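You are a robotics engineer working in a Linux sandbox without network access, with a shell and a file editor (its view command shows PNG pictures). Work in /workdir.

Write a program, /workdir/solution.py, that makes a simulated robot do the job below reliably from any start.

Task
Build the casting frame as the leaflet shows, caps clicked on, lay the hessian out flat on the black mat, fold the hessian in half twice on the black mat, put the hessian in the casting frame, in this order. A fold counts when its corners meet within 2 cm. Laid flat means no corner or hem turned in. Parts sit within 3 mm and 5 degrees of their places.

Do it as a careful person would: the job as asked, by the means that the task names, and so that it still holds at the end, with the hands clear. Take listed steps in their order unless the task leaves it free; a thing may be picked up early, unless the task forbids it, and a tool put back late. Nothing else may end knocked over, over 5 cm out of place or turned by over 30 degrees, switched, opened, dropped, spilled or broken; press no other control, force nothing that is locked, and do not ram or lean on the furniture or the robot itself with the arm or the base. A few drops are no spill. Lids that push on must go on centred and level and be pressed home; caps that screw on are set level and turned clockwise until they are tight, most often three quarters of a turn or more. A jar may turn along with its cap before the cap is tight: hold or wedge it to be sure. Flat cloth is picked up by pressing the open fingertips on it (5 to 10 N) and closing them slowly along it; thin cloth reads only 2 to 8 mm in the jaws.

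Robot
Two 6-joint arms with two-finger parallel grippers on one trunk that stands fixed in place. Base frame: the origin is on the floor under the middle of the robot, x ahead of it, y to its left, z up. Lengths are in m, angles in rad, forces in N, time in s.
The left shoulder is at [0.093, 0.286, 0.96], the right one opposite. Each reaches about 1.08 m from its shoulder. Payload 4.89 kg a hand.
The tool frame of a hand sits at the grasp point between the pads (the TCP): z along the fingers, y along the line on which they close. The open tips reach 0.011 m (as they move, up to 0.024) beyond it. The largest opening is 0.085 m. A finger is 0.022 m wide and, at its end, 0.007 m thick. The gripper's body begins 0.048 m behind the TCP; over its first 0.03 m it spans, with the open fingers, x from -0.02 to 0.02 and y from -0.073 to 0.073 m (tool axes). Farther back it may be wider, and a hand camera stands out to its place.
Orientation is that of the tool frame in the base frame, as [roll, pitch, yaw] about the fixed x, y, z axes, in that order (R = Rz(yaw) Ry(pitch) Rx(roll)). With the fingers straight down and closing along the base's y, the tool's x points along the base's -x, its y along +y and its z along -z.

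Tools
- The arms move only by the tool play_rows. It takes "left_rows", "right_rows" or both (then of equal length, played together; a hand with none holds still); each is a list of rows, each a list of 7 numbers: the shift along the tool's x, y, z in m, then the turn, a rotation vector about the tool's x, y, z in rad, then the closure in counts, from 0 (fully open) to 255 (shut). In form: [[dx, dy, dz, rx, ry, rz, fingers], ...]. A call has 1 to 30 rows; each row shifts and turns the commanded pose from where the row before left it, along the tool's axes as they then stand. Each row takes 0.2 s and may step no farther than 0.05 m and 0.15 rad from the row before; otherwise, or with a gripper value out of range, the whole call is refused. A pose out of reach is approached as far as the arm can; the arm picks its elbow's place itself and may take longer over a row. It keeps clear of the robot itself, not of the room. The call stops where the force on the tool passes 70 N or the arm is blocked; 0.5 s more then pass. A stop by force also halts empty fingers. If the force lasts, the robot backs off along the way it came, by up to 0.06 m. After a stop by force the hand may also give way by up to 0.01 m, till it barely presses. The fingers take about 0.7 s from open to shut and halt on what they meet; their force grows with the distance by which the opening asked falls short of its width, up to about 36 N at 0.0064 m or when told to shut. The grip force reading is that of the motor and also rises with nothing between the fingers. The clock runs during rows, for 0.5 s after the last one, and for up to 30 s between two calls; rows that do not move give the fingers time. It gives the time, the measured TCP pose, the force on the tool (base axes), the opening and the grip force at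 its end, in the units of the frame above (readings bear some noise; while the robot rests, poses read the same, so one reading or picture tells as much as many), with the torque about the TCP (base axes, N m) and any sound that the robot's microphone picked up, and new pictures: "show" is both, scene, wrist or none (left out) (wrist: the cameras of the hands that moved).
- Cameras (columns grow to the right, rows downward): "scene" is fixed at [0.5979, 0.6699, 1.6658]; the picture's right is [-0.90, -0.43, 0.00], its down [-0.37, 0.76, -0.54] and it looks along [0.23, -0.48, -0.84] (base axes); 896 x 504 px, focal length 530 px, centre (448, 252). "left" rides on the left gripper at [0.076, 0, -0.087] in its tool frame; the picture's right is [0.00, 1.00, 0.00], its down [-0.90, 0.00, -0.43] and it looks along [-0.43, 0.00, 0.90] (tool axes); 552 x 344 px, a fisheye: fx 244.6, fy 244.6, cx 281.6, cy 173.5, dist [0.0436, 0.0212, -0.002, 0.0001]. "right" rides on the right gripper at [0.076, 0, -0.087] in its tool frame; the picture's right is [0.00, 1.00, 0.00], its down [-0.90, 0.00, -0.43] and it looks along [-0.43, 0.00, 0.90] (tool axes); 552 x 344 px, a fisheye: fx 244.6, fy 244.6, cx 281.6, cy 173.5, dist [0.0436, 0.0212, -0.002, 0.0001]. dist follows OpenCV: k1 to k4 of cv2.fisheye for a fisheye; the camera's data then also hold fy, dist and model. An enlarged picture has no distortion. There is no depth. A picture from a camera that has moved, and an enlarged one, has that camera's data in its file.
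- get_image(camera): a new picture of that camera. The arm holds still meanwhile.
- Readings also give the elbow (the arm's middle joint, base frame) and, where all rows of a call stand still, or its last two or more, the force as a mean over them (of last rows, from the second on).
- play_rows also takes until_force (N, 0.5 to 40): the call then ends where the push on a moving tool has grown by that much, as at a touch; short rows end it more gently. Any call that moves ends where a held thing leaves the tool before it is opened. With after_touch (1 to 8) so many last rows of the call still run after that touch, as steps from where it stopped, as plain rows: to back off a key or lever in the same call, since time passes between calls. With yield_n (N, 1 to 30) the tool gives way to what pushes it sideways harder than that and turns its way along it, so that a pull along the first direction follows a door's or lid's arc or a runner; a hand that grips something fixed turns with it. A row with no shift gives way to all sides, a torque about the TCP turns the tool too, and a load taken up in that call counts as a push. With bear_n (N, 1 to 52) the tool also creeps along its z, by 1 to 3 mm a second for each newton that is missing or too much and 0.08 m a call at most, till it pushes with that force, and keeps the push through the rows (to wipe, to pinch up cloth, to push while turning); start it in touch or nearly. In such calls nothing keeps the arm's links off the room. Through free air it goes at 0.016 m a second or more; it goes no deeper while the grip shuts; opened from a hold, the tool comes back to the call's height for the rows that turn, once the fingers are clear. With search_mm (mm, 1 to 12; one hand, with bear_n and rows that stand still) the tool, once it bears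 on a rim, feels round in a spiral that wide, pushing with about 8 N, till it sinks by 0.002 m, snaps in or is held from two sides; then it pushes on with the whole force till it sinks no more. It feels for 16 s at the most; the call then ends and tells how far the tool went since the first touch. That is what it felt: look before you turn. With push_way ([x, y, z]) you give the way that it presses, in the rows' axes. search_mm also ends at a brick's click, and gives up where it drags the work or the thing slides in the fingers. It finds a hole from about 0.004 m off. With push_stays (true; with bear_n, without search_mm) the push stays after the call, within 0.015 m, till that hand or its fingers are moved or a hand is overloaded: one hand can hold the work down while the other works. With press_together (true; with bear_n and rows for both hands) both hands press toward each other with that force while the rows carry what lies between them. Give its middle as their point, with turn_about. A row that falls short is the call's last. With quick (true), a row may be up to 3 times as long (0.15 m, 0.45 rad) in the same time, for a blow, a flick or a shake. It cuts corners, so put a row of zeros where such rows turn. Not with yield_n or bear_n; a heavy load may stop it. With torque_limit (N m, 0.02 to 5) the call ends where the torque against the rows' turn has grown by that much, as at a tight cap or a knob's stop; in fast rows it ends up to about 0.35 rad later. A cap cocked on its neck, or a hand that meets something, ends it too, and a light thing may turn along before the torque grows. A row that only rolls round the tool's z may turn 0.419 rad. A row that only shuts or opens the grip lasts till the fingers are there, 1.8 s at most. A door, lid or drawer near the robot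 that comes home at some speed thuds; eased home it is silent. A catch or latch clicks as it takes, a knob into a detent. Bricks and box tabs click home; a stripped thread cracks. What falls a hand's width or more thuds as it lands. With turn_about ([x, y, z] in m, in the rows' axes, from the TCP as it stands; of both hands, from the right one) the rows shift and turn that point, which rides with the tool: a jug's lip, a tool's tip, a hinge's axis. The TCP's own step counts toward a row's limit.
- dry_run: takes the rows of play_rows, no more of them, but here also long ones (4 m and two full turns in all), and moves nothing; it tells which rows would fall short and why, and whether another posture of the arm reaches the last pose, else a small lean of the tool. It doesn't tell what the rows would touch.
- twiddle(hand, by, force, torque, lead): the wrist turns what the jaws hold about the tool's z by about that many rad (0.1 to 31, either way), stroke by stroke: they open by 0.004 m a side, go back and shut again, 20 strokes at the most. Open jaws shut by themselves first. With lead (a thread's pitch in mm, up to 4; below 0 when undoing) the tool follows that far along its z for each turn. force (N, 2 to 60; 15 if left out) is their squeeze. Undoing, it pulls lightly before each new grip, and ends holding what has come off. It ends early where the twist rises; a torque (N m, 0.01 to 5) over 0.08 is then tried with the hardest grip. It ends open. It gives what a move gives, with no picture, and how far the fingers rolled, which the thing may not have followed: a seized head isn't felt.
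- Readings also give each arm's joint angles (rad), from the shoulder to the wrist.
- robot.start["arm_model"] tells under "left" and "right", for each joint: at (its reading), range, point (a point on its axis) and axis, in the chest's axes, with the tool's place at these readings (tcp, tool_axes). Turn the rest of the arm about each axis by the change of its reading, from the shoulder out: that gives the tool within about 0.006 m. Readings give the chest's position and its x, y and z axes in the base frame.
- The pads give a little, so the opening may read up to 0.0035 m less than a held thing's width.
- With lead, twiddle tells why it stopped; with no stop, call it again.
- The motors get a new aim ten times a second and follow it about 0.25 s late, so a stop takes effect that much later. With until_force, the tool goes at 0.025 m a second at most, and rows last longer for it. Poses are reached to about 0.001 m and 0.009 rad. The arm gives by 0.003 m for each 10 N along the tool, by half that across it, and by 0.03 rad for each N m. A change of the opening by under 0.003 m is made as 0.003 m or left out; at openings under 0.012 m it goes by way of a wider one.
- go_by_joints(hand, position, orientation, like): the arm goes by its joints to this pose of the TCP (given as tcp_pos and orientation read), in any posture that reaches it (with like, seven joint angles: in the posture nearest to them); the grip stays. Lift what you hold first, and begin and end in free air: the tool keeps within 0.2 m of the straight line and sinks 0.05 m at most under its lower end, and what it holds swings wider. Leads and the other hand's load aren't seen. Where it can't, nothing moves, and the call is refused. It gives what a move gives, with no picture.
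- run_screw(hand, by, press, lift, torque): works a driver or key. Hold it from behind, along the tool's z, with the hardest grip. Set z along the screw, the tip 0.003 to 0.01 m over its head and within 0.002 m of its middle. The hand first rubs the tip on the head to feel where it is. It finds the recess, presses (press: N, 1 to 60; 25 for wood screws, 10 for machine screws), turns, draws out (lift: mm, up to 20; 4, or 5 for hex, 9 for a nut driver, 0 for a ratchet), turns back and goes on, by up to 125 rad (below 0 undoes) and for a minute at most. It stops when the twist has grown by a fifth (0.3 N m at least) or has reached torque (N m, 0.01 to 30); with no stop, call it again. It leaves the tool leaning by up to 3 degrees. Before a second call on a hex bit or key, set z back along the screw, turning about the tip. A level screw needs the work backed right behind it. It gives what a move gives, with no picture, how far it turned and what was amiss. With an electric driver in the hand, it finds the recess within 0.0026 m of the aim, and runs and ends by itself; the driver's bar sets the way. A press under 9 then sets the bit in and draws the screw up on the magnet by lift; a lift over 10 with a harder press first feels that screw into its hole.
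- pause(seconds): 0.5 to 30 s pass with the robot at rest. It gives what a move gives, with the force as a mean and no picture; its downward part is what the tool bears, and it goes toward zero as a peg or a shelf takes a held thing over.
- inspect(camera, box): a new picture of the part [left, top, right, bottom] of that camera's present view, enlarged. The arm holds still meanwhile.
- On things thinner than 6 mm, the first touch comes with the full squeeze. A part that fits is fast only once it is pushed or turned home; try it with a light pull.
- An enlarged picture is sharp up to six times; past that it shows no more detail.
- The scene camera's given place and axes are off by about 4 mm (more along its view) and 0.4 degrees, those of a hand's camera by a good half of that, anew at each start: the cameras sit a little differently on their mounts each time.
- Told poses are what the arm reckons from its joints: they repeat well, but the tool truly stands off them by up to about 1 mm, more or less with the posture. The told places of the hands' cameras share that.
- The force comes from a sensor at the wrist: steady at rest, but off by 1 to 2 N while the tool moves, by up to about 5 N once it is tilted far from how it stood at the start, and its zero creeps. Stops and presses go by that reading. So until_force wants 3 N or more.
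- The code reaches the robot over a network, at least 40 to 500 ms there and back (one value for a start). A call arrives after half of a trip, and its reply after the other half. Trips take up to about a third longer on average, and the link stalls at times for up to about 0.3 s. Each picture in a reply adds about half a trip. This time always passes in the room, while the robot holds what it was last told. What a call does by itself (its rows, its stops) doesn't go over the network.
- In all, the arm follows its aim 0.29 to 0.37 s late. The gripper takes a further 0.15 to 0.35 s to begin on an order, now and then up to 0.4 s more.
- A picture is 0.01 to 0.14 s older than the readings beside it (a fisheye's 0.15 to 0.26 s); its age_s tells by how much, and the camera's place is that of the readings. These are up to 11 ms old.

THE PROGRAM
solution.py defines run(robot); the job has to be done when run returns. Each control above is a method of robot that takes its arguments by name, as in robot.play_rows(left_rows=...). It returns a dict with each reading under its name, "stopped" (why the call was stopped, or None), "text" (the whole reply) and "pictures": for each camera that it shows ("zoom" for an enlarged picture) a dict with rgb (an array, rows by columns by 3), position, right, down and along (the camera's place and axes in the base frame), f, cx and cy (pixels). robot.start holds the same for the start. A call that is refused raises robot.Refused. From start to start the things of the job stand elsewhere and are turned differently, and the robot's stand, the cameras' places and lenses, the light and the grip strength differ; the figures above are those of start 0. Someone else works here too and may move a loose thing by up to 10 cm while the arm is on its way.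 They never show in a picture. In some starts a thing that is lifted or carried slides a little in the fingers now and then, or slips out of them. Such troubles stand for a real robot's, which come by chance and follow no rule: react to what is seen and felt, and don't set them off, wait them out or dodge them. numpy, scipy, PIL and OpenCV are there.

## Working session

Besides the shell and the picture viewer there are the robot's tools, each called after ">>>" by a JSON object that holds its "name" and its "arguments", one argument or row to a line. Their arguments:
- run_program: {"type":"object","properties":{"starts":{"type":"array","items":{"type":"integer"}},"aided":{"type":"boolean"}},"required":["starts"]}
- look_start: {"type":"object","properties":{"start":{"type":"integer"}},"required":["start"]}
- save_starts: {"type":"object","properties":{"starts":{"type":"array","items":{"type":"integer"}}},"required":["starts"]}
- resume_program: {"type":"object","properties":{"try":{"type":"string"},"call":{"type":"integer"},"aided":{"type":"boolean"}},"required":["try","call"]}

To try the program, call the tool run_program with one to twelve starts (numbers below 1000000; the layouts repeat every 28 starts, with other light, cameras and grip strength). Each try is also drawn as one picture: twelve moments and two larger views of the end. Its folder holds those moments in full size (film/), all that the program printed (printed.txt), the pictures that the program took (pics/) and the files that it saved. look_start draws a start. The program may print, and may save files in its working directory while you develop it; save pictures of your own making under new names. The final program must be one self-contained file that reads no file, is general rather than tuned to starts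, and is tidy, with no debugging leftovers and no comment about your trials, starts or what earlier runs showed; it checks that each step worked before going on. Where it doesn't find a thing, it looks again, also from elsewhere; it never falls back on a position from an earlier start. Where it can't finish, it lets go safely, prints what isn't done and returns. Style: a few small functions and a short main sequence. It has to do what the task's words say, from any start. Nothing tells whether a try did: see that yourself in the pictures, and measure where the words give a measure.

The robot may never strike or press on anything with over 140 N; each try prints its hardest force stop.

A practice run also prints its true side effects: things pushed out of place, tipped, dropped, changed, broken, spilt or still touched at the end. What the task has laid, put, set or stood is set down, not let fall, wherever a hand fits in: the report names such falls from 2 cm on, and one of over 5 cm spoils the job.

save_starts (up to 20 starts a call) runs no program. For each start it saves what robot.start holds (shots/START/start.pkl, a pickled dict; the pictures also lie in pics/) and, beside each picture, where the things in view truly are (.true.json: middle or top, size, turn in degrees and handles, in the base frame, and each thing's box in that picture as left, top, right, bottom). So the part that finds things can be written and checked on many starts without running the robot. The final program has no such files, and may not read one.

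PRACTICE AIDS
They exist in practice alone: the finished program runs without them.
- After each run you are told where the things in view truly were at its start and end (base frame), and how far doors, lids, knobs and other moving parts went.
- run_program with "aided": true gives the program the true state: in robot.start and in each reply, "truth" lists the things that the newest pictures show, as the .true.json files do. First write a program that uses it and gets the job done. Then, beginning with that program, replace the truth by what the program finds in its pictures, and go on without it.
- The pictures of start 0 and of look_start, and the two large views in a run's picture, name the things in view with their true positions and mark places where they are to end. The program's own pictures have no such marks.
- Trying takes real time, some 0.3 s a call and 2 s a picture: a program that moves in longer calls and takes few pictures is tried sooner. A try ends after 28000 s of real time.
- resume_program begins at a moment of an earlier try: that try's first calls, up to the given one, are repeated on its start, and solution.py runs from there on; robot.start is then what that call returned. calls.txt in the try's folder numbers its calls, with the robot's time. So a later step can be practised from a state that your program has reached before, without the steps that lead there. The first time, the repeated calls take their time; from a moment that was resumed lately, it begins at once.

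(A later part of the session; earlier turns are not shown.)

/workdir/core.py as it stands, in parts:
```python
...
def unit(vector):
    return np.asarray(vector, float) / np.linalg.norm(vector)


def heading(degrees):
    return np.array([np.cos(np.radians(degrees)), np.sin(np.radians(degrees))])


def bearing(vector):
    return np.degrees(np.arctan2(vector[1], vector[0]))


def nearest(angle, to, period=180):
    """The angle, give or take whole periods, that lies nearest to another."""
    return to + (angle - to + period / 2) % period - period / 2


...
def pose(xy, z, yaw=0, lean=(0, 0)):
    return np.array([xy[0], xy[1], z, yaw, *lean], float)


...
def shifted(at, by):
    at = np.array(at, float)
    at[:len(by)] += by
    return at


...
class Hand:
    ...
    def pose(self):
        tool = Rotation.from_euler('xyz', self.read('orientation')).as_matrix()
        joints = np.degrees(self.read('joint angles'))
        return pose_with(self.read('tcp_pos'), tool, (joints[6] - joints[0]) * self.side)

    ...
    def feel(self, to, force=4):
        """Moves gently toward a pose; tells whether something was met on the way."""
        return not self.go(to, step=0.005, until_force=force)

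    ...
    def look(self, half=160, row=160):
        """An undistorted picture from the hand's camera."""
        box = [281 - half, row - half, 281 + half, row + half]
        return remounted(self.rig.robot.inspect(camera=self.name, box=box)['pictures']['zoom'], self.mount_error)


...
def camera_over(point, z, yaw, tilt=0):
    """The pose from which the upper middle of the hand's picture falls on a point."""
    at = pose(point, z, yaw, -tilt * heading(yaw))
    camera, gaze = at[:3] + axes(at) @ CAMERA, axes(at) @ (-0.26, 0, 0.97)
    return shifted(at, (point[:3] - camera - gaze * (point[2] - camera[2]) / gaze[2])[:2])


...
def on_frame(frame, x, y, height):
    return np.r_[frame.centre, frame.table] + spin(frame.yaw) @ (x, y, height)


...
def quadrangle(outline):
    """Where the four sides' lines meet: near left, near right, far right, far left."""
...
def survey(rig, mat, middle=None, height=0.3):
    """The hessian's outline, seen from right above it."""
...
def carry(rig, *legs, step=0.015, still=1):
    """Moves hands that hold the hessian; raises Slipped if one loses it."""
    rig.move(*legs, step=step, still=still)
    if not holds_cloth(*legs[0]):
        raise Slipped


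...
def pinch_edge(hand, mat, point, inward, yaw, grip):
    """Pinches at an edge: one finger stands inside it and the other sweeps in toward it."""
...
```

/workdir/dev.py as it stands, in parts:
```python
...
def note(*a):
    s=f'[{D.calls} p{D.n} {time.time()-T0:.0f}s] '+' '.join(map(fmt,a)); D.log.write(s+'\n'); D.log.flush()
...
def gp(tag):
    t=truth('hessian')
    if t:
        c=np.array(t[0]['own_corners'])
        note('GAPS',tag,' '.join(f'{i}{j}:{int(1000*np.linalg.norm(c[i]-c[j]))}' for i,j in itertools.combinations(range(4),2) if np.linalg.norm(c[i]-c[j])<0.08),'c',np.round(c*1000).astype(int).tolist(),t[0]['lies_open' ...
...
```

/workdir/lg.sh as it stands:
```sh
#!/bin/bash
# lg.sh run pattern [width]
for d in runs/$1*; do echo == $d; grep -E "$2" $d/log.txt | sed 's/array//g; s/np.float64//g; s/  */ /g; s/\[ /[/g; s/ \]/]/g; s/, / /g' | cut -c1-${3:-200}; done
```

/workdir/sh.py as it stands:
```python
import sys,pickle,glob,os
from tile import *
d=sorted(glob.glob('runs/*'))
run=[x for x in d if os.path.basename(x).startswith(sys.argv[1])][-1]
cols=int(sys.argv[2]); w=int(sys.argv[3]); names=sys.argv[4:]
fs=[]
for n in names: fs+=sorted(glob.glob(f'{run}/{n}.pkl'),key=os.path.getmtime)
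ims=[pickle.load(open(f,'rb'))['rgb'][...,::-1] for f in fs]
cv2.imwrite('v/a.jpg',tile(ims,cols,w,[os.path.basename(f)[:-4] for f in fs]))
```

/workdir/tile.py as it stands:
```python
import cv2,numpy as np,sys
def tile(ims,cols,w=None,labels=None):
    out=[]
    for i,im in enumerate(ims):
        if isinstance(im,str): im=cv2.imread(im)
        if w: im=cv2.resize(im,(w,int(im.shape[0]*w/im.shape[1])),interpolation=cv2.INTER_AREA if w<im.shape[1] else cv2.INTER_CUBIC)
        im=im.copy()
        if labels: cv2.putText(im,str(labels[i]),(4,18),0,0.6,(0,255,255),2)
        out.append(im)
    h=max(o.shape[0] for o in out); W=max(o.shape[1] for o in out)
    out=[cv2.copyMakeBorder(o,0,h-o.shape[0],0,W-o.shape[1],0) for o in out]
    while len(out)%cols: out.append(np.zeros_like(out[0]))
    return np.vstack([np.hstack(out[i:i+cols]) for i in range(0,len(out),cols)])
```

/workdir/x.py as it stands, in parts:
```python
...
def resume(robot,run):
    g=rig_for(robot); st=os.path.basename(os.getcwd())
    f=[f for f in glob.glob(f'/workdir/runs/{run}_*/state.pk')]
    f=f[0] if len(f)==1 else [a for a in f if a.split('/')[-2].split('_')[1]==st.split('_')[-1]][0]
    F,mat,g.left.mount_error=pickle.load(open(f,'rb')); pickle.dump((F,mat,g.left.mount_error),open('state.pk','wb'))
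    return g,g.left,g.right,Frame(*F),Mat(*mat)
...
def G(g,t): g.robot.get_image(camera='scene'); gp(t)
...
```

```bash
cd /workdir; ./lg.sh 069 'GAPS (fold2|pinched|dragged|released|gripped|hang|down|frame|fail)|FAIL|NOT|faces' 270 | sed -E 's/F\[[^]]*\] T\[[^]]*\]//g; s/[LR]\[[^]]*\]\[[^]]*\]//g; s/^\[[0-9]* (p[0-9]*) [0-9]*s\]/\1/' | cut -c1-140
```

```text
== runs/069_start48
p12 faces   w=0.0029   w=0.0024
p13 GAPS fold2 01:3 02:10 03:4 12:13 13:6 23:9 c [[847 25 744] [848 22 743] [841 29 752] [849 27 747]] 0.2800 0.7590
p14 GAPS pinched 01:3 02:7 03:4 12:9 13:5 23:5 c [[847 25 744] [848 22 743] [848 27 751] [851 26 746]] 0.2400 0.7660
p15 GAPS dragged 01:3 02:13 03:8 12:15 13:10 23:5 c [[573 -24 731] [576 -24 731] [566 -22 742] [568 -20 737]] 0.2500 0.7660
p16 GAPS released 01:2 02:9 03:5 12:11 13:7 23:5 c [[572 -28 728] [574 -28 728] [565 -27 735] [568 -25 731]] 0.2600 0.7560
p16 faces   w=0.0149
p17 GAPS gripped 01:2 02:17 03:15 12:20 13:17 23:3 c [[562 -31 738] [564 -32 736] [559 -28 755] [559 -26 752]] 0.2700 0.7580
p18 GAPS hang 01:9 02:22 03:16 12:28 13:21 23:9 c [[690 370 971] [688 368 962] [711 372 979] [705 376 973]] 0.0800 0.9830
p19 GAPS down 01:7 02:17 03:12 12:21 13:16 23:6 c [[818 370 793] [815 368 786] [835 370 794] [830 373 792]] 0.2400 0.8070
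p20 GAPS frame 01:11 02:16 03:11 12:27 13:22 23:7 c [[838 370 769] [827 370 771] [854 369 764] [849 373 767]] 0.2800 0.7820
== runs/069_start49
p12 faces   w=0.0022   w=0.0022
p13 GAPS fold2 01:3 02:11 03:8 12:14 13:10 23:6 c [[843 21 744] [845 18 743] [838 25 754] [844 24 752]] 0.2600 0.7750
p14 GAPS pinched 01:3 02:13 03:9 12:14 13:11 23:7 c [[848 21 744] [846 19 743] [843 27 755] [849 24 753]] 0.2200 0.7820
p15 GAPS dragged 01:3 02:33 03:16 12:35 13:18 23:27 c [[571 -35 733] [574 -35 732] [549 -58 742] [565 -36 748]] 0.2500 0.7780
p16 GAPS released 01:2 02:32 03:12 12:33 13:13 23:29 c [[573 -35 730] [575 -36 730] [550 -58 727] [565 -35 739]] 0.2800 0.7620
p16 NOT OBLONG
p16 faces   w=0.0107
p17 GAPS gripped 01:5 02:24 03:6 12:19 13:11 23:28 c [[569 -40 732] [573 -43 730] [581 -61 730] [563 -40 735]] 0.2400 0.7630
p18 GAPS hang 01:6 02:23 03:14 12:18 13:16 23:27 c [[829 374 954] [826 369 952] [828 351 951] [830 372 968]] 0.0900 0.9760
p19 GAPS down 01:6 02:21 03:14 12:17 13:19 23:26 c [[707 369 772] [706 365 767] [711 348 769] [703 367 786]] 0.2400 0.7960
p20 FAIL Slipped() Traceback (most recent call last): File "solution.py" line 12 in run put_in_frame(g,mat,c,F,1-2*(int(os.getcwd()[-1])%2))
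p20 GAPS fail 01:5 03:61 13:58 23:31 c [[700 384 763] [700 379 762] [625 331 759] [651 347 767]] 0.3100 0.7960
== runs/069_start50
p15 faces   w=0.0022   w=0.0022
p16 GAPS fold2 01:3 02:11 03:6 12:12 13:7 23:5 c [[841 26 746] [843 24 745] [842 24 757] [843 26 752]] 0.2500 0.7730
p17 GAPS pinched 01:2 02:14 03:8 12:15 13:9 23:8 c [[846 27 744] [847 25 743] [844 29 758] [849 26 752]] 0.2200 0.7830
p18 GAPS dragged 01:2 02:33 03:12 12:34 13:13 23:21 c [[571 -32 740] [573 -33 739] [552 -57 751] [564 -39 747]] 0.2400 0.7790
p19 GAPS released 01:3 02:34 03:12 12:34 13:12 23:23 c [[570 -36 737] [571 -39 735] [548 -62 745] [562 -43 743]] 0.2600 0.7750
p19 NOT OBLONG
p19 faces   w=0.0041
p20 GAPS gripped 01:4 02:35 03:16 12:34 13:17 23:22 c [[566 -36 748] [567 -40 746] [551 -61 768] [563 -43 763]] 0.2600 0.7770
p21 GAPS hang 01:4 02:33 03:15 12:34 13:16 23:20 c [[703 365 974] [701 362 971] [711 339 994] [712 356 982]] 0.0800 0.9940
p22 GAPS down 01:4 02:35 03:17 12:34 13:17 23:23 c [[826 364 794] [823 361 793] [841 336 809] [839 353 793]] 0.2300 0.8130
p23 FAIL Slipped() Traceback (most recent call last): File "solution.py" line 12 in run put_in_frame(g,mat,c,F,1-2*(int(os.getcwd()[-1])%2))
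p23 GAPS fail 01:5 02:39 03:12 12:40 13:15 23:26 c [[845 364 767] [841 361 769] [873 337 762] [855 357 763]] 0.2800 0.7880
== runs/069_start51
p12 faces   w=0.0029   w=0.0026
p13 GAPS fold2 01:2 02:11 03:11 12:12 13:11 23:7 c [[846 23 744] [847 21 743] [846 20 755] [853 19 752]] 0.2500 0.7630
p14 GAPS pinched 01:3 02:11 03:12 12:12 13:13 23:6 c [[848 23 745] [847 21 743] [851 19 755] [857 18 752]] 0.2400 0.7680
p15 GAPS dragged 01:3 02:15 03:13 12:16 13:14 23:6 c [[576 -24 737] [579 -25 736] [576 -25 752] [577 -19 749]] 0.2400 0.7660
p16 GAPS released 01:2 02:17 03:13 12:17 13:14 23:6 c [[576 -28 733] [578 -29 733] [573 -28 750] [575 -23 746]] 0.2600 0.7560
p16 faces   w=0.0048
p17 GAPS gripped 01:3 02:15 03:11 12:16 13:13 23:7 c [[568 -28 743] [570 -30 742] [572 -28 758] [572 -23 753]] 0.2700 0.7580
p18 GAPS hang 01:3 02:27 03:23 12:28 13:24 23:8 c [[831 367 969] [830 365 966] [858 364 969] [854 370 965]] 0.0800 0.9780
p19 GAPS down 01:2 02:28 03:22 12:28 13:22 23:9 c [[705 365 780] [706 364 778] [729 364 795] [723 370 792]] 0.2400 0.7950
p20 GAPS frame 01:3 02:11 03:10 12:12 13:12 23:6 c [[699 368 764] [701 367 762] [704 367 774] [704 373 772]] 0.2700 0.7810
== runs/069_start52
p12 faces   w=0.0024   w=0.0109
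p13 GAPS fold2 01:1 02:10 03:7 12:12 13:8 23:8 c [[840 23 744] [841 22 743] [836 25 754] [843 26 750]] 0.2600 0.7590
p14 GAPS pinched 01:2 02:10 03:8 12:11 13:10 23:7 c [[841 24 744] [841 22 743] [841 24 754] [847 26 750]] 0.2400 0.7690
p15 GAPS dragged 01:1 02:15 03:11 12:16 13:13 23:7 c [[576 -18 736] [577 -18 735] [572 -19 751] [571 -14 746]] 0.2500 0.7710
p16 GAPS released 01:2 02:15 03:12 12:17 13:14 23:6 c [[574 -24 733] [576 -24 732] [568 -24 747] [567 -20 742]] 0.2600 0.7580
p16 faces   w=0.0041
p17 GAPS gripped 01:3 02:17 03:13 12:19 13:15 23:7 c [[568 -24 742] [569 -26 740] [568 -24 759] [565 -20 754]] 0.2600 0.7590
p18 GAPS hang 01:3 02:26 03:23 12:28 13:25 23:6 c [[694 371 969] [692 370 967] [720 365 972] [717 371 972]] 0.0700 0.9790
p19 GAPS down 01:2 02:16 03:13 12:18 13:15 23:6 c [[821 370 788] [819 369 789] [837 367 784] [834 372 787]] 0.2400 0.8010
p20 GAPS frame 01:3 02:10 03:9 12:13 13:13 23:5 c [[838 371 767] [835 370 769] [847 369 762] [847 374 764]] 0.2800 0.7840
== runs/069_start53
p12 faces   w=0.0028   w=0.0115
p13 GAPS fold2 01:2 02:11 03:10 12:13 13:12 23:4 c [[838 22 744] [839 20 743] [838 25 755] [842 26 753]] 0.2600 0.7600
p14 GAPS pinched 01:2 02:12 03:11 12:13 13:11 23:5 c [[839 23 744] [840 21 743] [844 25 755] [847 26 751]] 0.2400 0.7670
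p15 GAPS dragged 01:2 02:17 03:14 12:17 13:15 23:5 c [[576 -20 735] [578 -19 735] [570 -18 751] [569 -15 747]] 0.2600 0.7670
p16 GAPS released 01:2 02:19 03:17 12:20 13:18 23:3 c [[576 -24 730] [578 -24 730] [567 -22 747] [567 -20 744]] 0.2600 0.7590
p16 faces   w=0.0045
p17 GAPS gripped 01:3 02:22 03:14 12:24 13:17 23:9 c [[567 -24 742] [569 -25 740] [567 -24 764] [565 -20 756]] 0.2600 0.7640
p18 GAPS hang 01:1 02:27 03:26 12:29 13:27 23:4 c [[831 367 968] [830 367 967] [858 365 975] [857 368 972]] 0.0700 0.9790
p19 GAPS down 01:2 02:31 03:27 12:33 13:28 23:6 c [[706 364 781] [705 365 779] [731 367 800] [726 371 798]] 0.2500 0.8000
p20 GAPS frame 01:2 02:11 03:9 12:13 13:10 23:4 c [[693 369 764] [695 369 762] [695 370 775] [694 373 772]] 0.2700 0.7810
```

```bash
cd /workdir; grep -h "GAPS fold2" runs/069_start4[89]/log.txt | cut -c1-30; cat >> x.py <<'EOF'
def side_test(g,F,mat,grip,back=0.06,side='fold'):
    L=g.left
    c=quadrangle(survey(g,mat,np.array((0.78,-0.04)),0.19)); gp('start')
    a,b=(c[2],c[1]) if side=='fold' else (c[3],c[0])
    p=a+back*unit(b-a); inward=bearing(a-b)+(90 if side=='fold' else -90); yaw=nearest(inward-90,0)
    L.go(pose(p, mat.z + 0.14, yaw))
    pinch_edge(L,mat,p,inward,yaw,grip); G(g,'pinched'); L.look(80,190)
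    w=heading(inward); s=L.pose
    L.go(shifted(s,(*0.015*w,0.05)),shifted(s,(*0.05*w,0.11)),shifted(s,(*0.06*w,0.2)),step=0.015,still=2); G(g,'hang'); note('hang',L)
    y1=yaw-nearest(inward,0,360)
    def held(x,h): return {L: pose(on_frame(F, x, 0, 0), F.table + INLAY_TOP + TIP + h, F.yaw + y1)}
    carry(g, held(0.07, 0.17), step=0.02, still=3); G(g,'over')
    carry(g, *[held(x, h) for x, h in ((0.07, 0.09), (0.05, 0.078), (0.02, 0.064), (-0.005, 0.044),(-0.022, 0.024), (-0.03, 0.012))], step=0.012)
    L.feel(held(-0.03, -0.005)[L]); note('touch',L); G(g,'touch')
    L.go((shifted(L.pose, (-0.02, 0, 0.002)), 0.04), still=2,jaw=0.006); G(g,'open')
    L.go(shifted(L.pose, (0, 0, 0.1)), step=0.015)
    L.go((camera_over(np.r_[F.centre, mat.z], mat.z + 0.2, 0), OPEN), still=2); L.look(130,130); gp('end')
EOF
cat > solution.py <<'EOF'
import sys; sys.path.insert(0,'/workdir')
from x import *
def run(robot):
    g,L,R,F,mat=resume(robot,'069')
    side_test(g,F,mat,Grip(0.048,0.008,4,7,0))
EOF
```

```text
[90 p13 319s] GAPS fold2 01:3 
[90 p13 330s] GAPS fold2 01:3 
```

>>> {"name": "resume_program", "arguments": {
  "try": "069_start49",
  "call": 90,
  "aided": true
}}

```text
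start 49: the program ran to its end; ended at 276 s after 21 calls; force stops 0; side effects: none; picture: runs/070_start49/film.png
truly, at the start (base frame, m): long fence middle [0.946, 0.31, 0.758], turned -91.0 degrees; short fence middle [0.978, 0.024, 0.758], turned -88.0 degrees; long fence middle [1.039, 0.287, 0.758], turned -100.0 degrees; short fence middle [1.049, 0.033, 0.758], turned -98.0 degrees; pin cap middle [0.649, 0.495, 0.749], turned 20.0 degrees; pin cap middle [0.707, 0.483, 0.749], turned 19.0 degrees; pin cap middle [0.924, 0.462, 0.749], turned -29.0 degrees; pin cap middle [0.762, 0.505, 0.749], turned 15.0 degrees; hessian middle [0.782, -0.016, 0.759], its own corners [[0.764, 0.093, 0.743], [0.796, -0.004, 0.743], [0.867, -0.114, 0.743], [0.679, -0.031, 0.743]], 35% lying open; black mat top [0.785, -0.015, 0.742], turned -90.0 degrees; casting frame top [0.77, 0.305, 0.761], turned -90.0 degrees
truly, at the end (base frame, m): long fence middle [0.946, 0.31, 0.758], turned -91.0 degrees; short fence middle [0.978, 0.024, 0.758], turned -88.0 degrees; long fence middle [1.039, 0.287, 0.758], turned -100.0 degrees; short fence middle [1.049, 0.033, 0.758], turned -98.0 degrees; pin cap middle [0.649, 0.495, 0.749], turned 20.0 degrees; pin cap middle [0.707, 0.483, 0.749], turned 19.0 degrees; pin cap middle [0.924, 0.462, 0.749], turned -29.0 degrees; pin cap middle [0.762, 0.505, 0.749], turned 15.0 degrees; hessian middle [0.773, 0.312, 0.77], its own corners [[0.805, 0.25, 0.762], [0.782, 0.271, 0.762], [0.819, 0.238, 0.781], [0.832, 0.248, 0.785]], 24% lying open; black mat top [0.785, -0.015, 0.742], turned -90.0 degrees; casting frame top [0.77, 0.305, 0.761], turned -90.0 degrees; red peg middle [0.79, -0.26, 0.748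], turned -95.0 degrees; yellow peg middle [0.85, -0.26, 0.748], turned -86.0 degrees; grey t-shirt middle [0.894, -0.53, 0.742], its own corners (two of the hem, then the upper outer ends) [[0.634, -0.712, 0.742], [0.634, -0.348, 0.743], [1.021, -0.255, 0.743], [1.021, -0.805, 0.743]], the middle of its top edge [1.118, -0.53, 0.742], 100% lying open; casting frame leaflet middle [1.19, 0.276, 0.873], turned -89.0 degrees
```

```bash
cd /workdir; cat > lq.sh <<'EOF'
#!/bin/bash
./lg.sh $1 "$2" 400 | sed -E 's/F\[[^]]*\] T\[[^]]*\]//g; s/^\[([0-9]*) (p[0-9]*) [0-9]*s\]/\1 \2/' | cut -c1-${3:-150}
EOF
chmod +x lq.sh; ./lq.sh 070 'pinch|hang|touch|GAPS|\*'; python3 sh.py 070 2 450 p003 p008
```

```text
== runs/070_start49
2 p1 GAPS start 01:3 02:11 03:8 12:14 13:10 23:6 c [[843 21 744] [845 18 743] [838 25 754] [844 24 752]] 0.2600 0.7750
7 p1 pinch L[0.7884 -0.0612 0.7699][-0.2 0.1 3.8]  w=0.0081
8 p2 GAPS pinched 01:11 02:17 03:12 12:11 13:18 23:16 c [[842 33 744] [845 22 743] [845 19 754] [841 35 756]] 0.2100 0.7730
11 p4 GAPS hang 01:8 02:26 03:17 12:31 13:21 23:22 c [[847 6 851] [841 4 845] [840 17 874] [845 23 853]] 0.1100 0.9670
11 p4 hang L[0.7892 -0.001 0.9697][-0.7 -0.1 4.3]  w=0.0081
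13 p5 GAPS over 01:7 02:23 03:17 12:30 13:21 23:17 c [[845 251 829] [842 255 823] [859 252 848] [862 254 831]] 0.0900 0.9470
15 p5 touch L[0.7395 0.3038 0.7903][-89.3 -0.4 -0.]  w=0.0067
16 p6 GAPS touch 01:31 02:21 03:34 12:48 13:58 23:21 c [[806 249 762] [782 270 762] [813 237 778] [831 247 785]] 0.2100 0.7910
18 p7 GAPS open 01:31 02:26 03:35 12:53 13:59 23:16 c [[805 250 762] [782 271 762] [819 238 781] [832 248 785]] 0.2400 0.7920
21 p8 GAPS end 01:31 02:26 03:35 12:53 13:59 23:16 c [[805 250 762] [782 271 762] [819 238 781] [832 248 785]] 0.2400 0.7920
```

View /workdir/v/a.jpg

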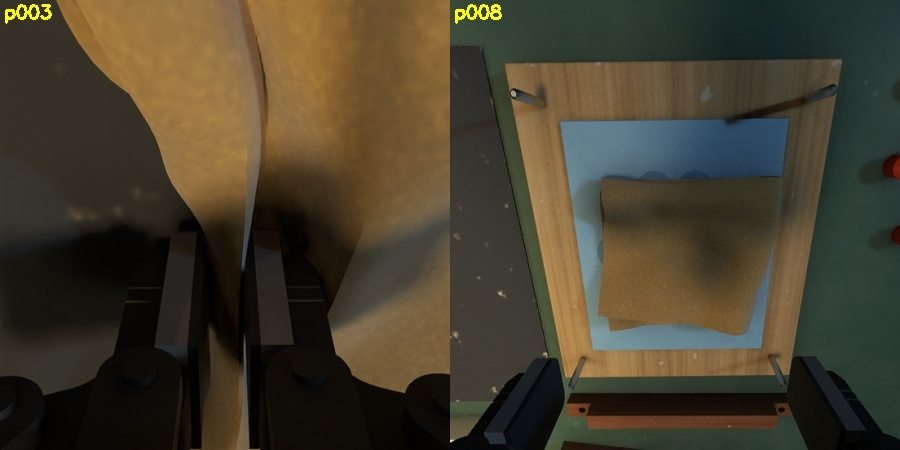

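```bash
cd /workdir; ls; wc -l src/*.py; cat src/a_base.py
```

```text
__pycache__
core.py
dev.py
drv_cloth.py
kin.py
lg.sh
lib.py
log.txt
lq.sh
m.py
mk.py
ms.py
ortho.py
outl.py
pics
runs
sh.py
shots
solution.py
src
start0
sv.py
t_lay.py
t_pinch.py
tile.py
v
x.py
  232 src/a_base.py
  122 src/b_see.py
  242 src/c_frame.py
   85 src/d_see_cloth.py
  314 src/e_cloth.py
  995 total
"""Builds the casting frame, lays the hessian out, folds it twice and puts it in the frame.

A hand's pose is [x, y, z, yaw, lean_x, lean_y]: the TCP in m, then in degrees the turn about the
vertical and how far the fingertips lean toward +x and +y. The jaws close across the yaw's heading.
"""
import itertools
from collections import namedtuple

import cv2
import numpy as np
from scipy.ndimage import gaussian_filter1d, minimum_filter1d
from scipy.optimize import least_squares
from scipy.spatial.transform import Rotation

OPEN = 0.085                    # widest opening of the jaws
TIP = 0.0235                    # how far the nearly shut fingertips reach beyond the TCP
CAMERA = np.array([0.076, 0, -0.087])
UP = np.array([0, 0, 1.0])


class Stuck(Exception):
    """A step of the job could not be done."""


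class Slipped(Exception):
    """A move with the hessian went wrong; it has to be laid out anew."""


# ---------------------------------------------------------------- geometry

def unit(vector):
    return np.asarray(vector, float) / np.linalg.norm(vector)


def heading(degrees):
    return np.array([np.cos(np.radians(degrees)), np.sin(np.radians(degrees))])


def bearing(vector):
    return np.degrees(np.arctan2(vector[1], vector[0]))


def nearest(angle, to, period=180):
    """The angle, give or take whole periods, that lies nearest to another."""
    return to + (angle - to + period / 2) % period - period / 2


def apart(a, b):
    """Level distance between points."""
    return np.linalg.norm(np.asarray(a)[..., :2] - np.asarray(b)[..., :2], axis=-1)


def spin(yaw):
    return Rotation.from_euler('z', yaw, degrees=True).as_matrix()


def pose(xy, z, yaw=0, lean=(0, 0)):
    return np.array([xy[0], xy[1], z, yaw, *lean], float)


def axes(at):
    """The tool's x, y and z at a pose, as columns."""
    lean = Rotation.from_rotvec([at[5], -at[4], 0], degrees=True).as_matrix()
    return lean @ spin(at[3]) @ np.diag([-1.0, 1, -1])


def pose_with(position, tool, yaw):
    """The pose that has these axes, its yaw nearest to the one given."""
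    lean = heading(bearing(tool[:, 2])) * np.degrees(np.arccos(np.clip(-tool[2, 2], -1, 1)))
    return np.array([*position, nearest(-bearing(axes([0, 0, 0, 0, *lean]).T @ tool[:, 0]), yaw, 360), *lean])


def shifted(at, by):
    at = np.array(at, float)
    at[:len(by)] += by
    return at


def backed(at, distance):
    return shifted(at, -distance * axes(at)[:, 2])


# ---------------------------------------------------------------- arms

class Hand:
    def __init__(self, rig, name):
        self.rig, self.name = rig, name
        self.side = 1 if name == 'left' else -1
        self.root = np.array([0.06, 0.42 * self.side, 0.96])
        self.opening = self.width if self.read('gripper_force') < 5 else 0.0
        self.mount_error = np.zeros(6)

    def read(self, name):
        return self.rig.state[f'{self.name}_{name}']

    @property
    def width(self):
        return self.read('grip_width')

    @property
    def pose(self):
        tool = Rotation.from_euler('xyz', self.read('orientation')).as_matrix()
        joints = np.degrees(self.read('joint angles'))
        return pose_with(self.read('tcp_pos'), tool, (joints[6] - joints[0]) * self.side)

    def slack(self, at):
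        """How much farther the arm could stretch at a pose."""
        fingers = axes(at)[:, 2]
        wrist = at[:3] - 0.242 * fingers - self.root
        swing = bearing(wrist) + self.side * np.degrees(np.arcsin(0.134 / np.hypot(*wrist[:2])))
        forearm = wrist - 0.1 * unit(np.cross(fingers, [*heading(swing + 90), 0]))
        return 0.817 - np.hypot(forearm[:2] @ heading(swing), forearm[2])

    def reachable(self, at, margin=0.008):
        """The pose, leaning outward as far as the arm needs."""
        at = np.array(at, float)
        while self.slack(at) < margin and np.hypot(*at[4:]) < 65:
            at[4:] += 0.5 * unit((at[:3] - self.root)[:2])
        return at

    def go(self, *goals, **options):
        return self.rig.move(*[{self: goal} for goal in goals], **options)

    def settle(self, at):
        """Goes to a pose and takes out what is left of the arm's error."""
        for _ in range(4):
            self.go(at, still=1)
            error = np.abs(self.pose - at)
            if error[:3].max() < 0.0003 and error[3:].max() < 0.12:
                break

    def feel(self, to, force=4):
        """Moves gently toward a pose; tells whether something was met on the way."""
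        return not self.go(to, step=0.005, until_force=force)

    def grip(self, opening, **options):
        self.go((None, opening), still=2, **options)

    def look(self, half=160, row=160):
        """An undistorted picture from the hand's camera."""
        box = [281 - half, row - half, 281 + half, row + half]
        return remounted(self.rig.robot.inspect(camera=self.name, box=box)['pictures']['zoom'], self.mount_error)


class Rig:
    def __init__(self, robot):
        self.robot, self.state = robot, robot.start
        self.left, self.right = Hand(self, 'left'), Hand(self, 'right')

    def move(self, *legs, step=0.04, turn=7.5, jaw=1.0, still=0, **options):
        """Plays legs, each {hand: pose or (pose, opening)}; tells whether they ran to their end."""
        ways = {hand: [np.r_[hand.pose, hand.opening]] for leg in legs for hand in leg}
        for leg in legs:
            changes = {}
            for hand, way in ways.items():
                at, opening = leg[hand] if isinstance(leg.get(hand), tuple) else (leg.get(hand), None)
                goal = np.r_[way[-1][:6] if at is None else hand.reachable(at),
                             way[-1][6] if opening is None else opening]
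                changes[hand] = goal - way[-1]
            count = int(np.ceil(max(max(np.linalg.norm(d[:3]) / step, np.linalg.norm(d[3:6]) / turn,
                                        abs(d[6]) / jaw, 1e-3) for d in changes.values())))
            for hand, way in ways.items():
                between = [way[-1] + changes[hand] * (i + 1) / count for i in range(count)]
                way += [np.r_[hand.reachable(at[:6], 0.004), at[6]] for at in between]
        for way in ways.values():
            way += [way[-1]] * still
        for first in range(0, len(way) - 1, 30):
            parts = {hand: way[first:first + 31] for hand, way in ways.items()}
            self.state = self.robot.play_rows(**{f'{h.name}_rows': rows(part) for h, part in parts.items()}, **options)
            for hand, part in parts.items():
                hand.opening = part[-1][6]
            if self.state['stopped'] or any('out of reach' in key for key in self.state):
                return False
        return True


def rows(way):
    return [[*map(float, axes(a).T @ (b - a)[:3]),
             *map(float, Rotation.from_matrix(axes(a).T @ axes(b)).as_rotvec()),
             int(np.clip(round((0.0853 - b[6]) / 0.000334), 0, 255))] for a, b in zip(way, way[1:])]


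# ---------------------------------------------------------------- pictures

def camera_axes(picture):
    return np.array([picture['right'], picture['down'], picture['along']]).T


def remounted(picture, error):
    """The picture with its camera shifted and turned by the error of its mount."""
    frame = camera_axes(picture)
    right, down, along = (frame @ Rotation.from_rotvec(error[3:]).as_matrix()).T
    return {**picture, 'position': picture['position'] + frame @ error[:3], 'right': right, 'down': down, 'along': along}


def project(picture, points):
    local = (np.asarray(points, float) - picture['position']) @ camera_axes(picture)
    return local[..., :2] / np.maximum(local[..., 2:], 1e-3) * picture['f'] + (picture['cx'], picture['cy'])


def on_plane(picture, pixels, z):
    """Where the pixels' rays meet a level plane."""
    flat = (np.asarray(pixels, float) - (picture['cx'], picture['cy'])) / picture['f']
    rays = np.concatenate([flat, np.ones_like(flat[..., :1])], -1) @ camera_axes(picture).T
    return picture['position'] + rays * (z - picture['position'][2]) / rays[..., 2:]


def shades(picture):
    """Per pixel the logarithms of red over green, of blue over green, and of red."""
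    red, green, blue = cv2.split(np.log(cv2.GaussianBlur(picture['rgb'].astype(np.float32), (0, 0), 0.9) + 2))
    return np.dstack([red - green, blue - green, red])


def sample(picture, image, points):
    """The image's values at a two-dimensional array of points; NaN outside the picture."""
    pixels = project(picture, points).astype(np.float32)
    return cv2.remap(image, pixels, None, cv2.INTER_LINEAR, borderValue=(np.nan,) * 4)


def plane_grid(centre, half, z, cell):
    steps = np.arange(-half, half + cell / 2, cell)
    return np.dstack([*np.meshgrid(centre[0] + steps, centre[1] + steps, indexing='ij'), np.full((len(steps),) * 2, z)])


def disc(diameter):
    return cv2.getStructuringElement(cv2.MORPH_ELLIPSE, (diameter, diameter))


def blobs(mask, least=30):
    """The outlines of a mask's patches, largest first."""
    outlines = cv2.findContours(np.uint8(mask), cv2.RETR_EXTERNAL, cv2.CHAIN_APPROX_NONE)[0]
    return [o[:, 0] for o in sorted(outlines, key=cv2.contourArea, reverse=True) if cv2.contourArea(o) > least]
```

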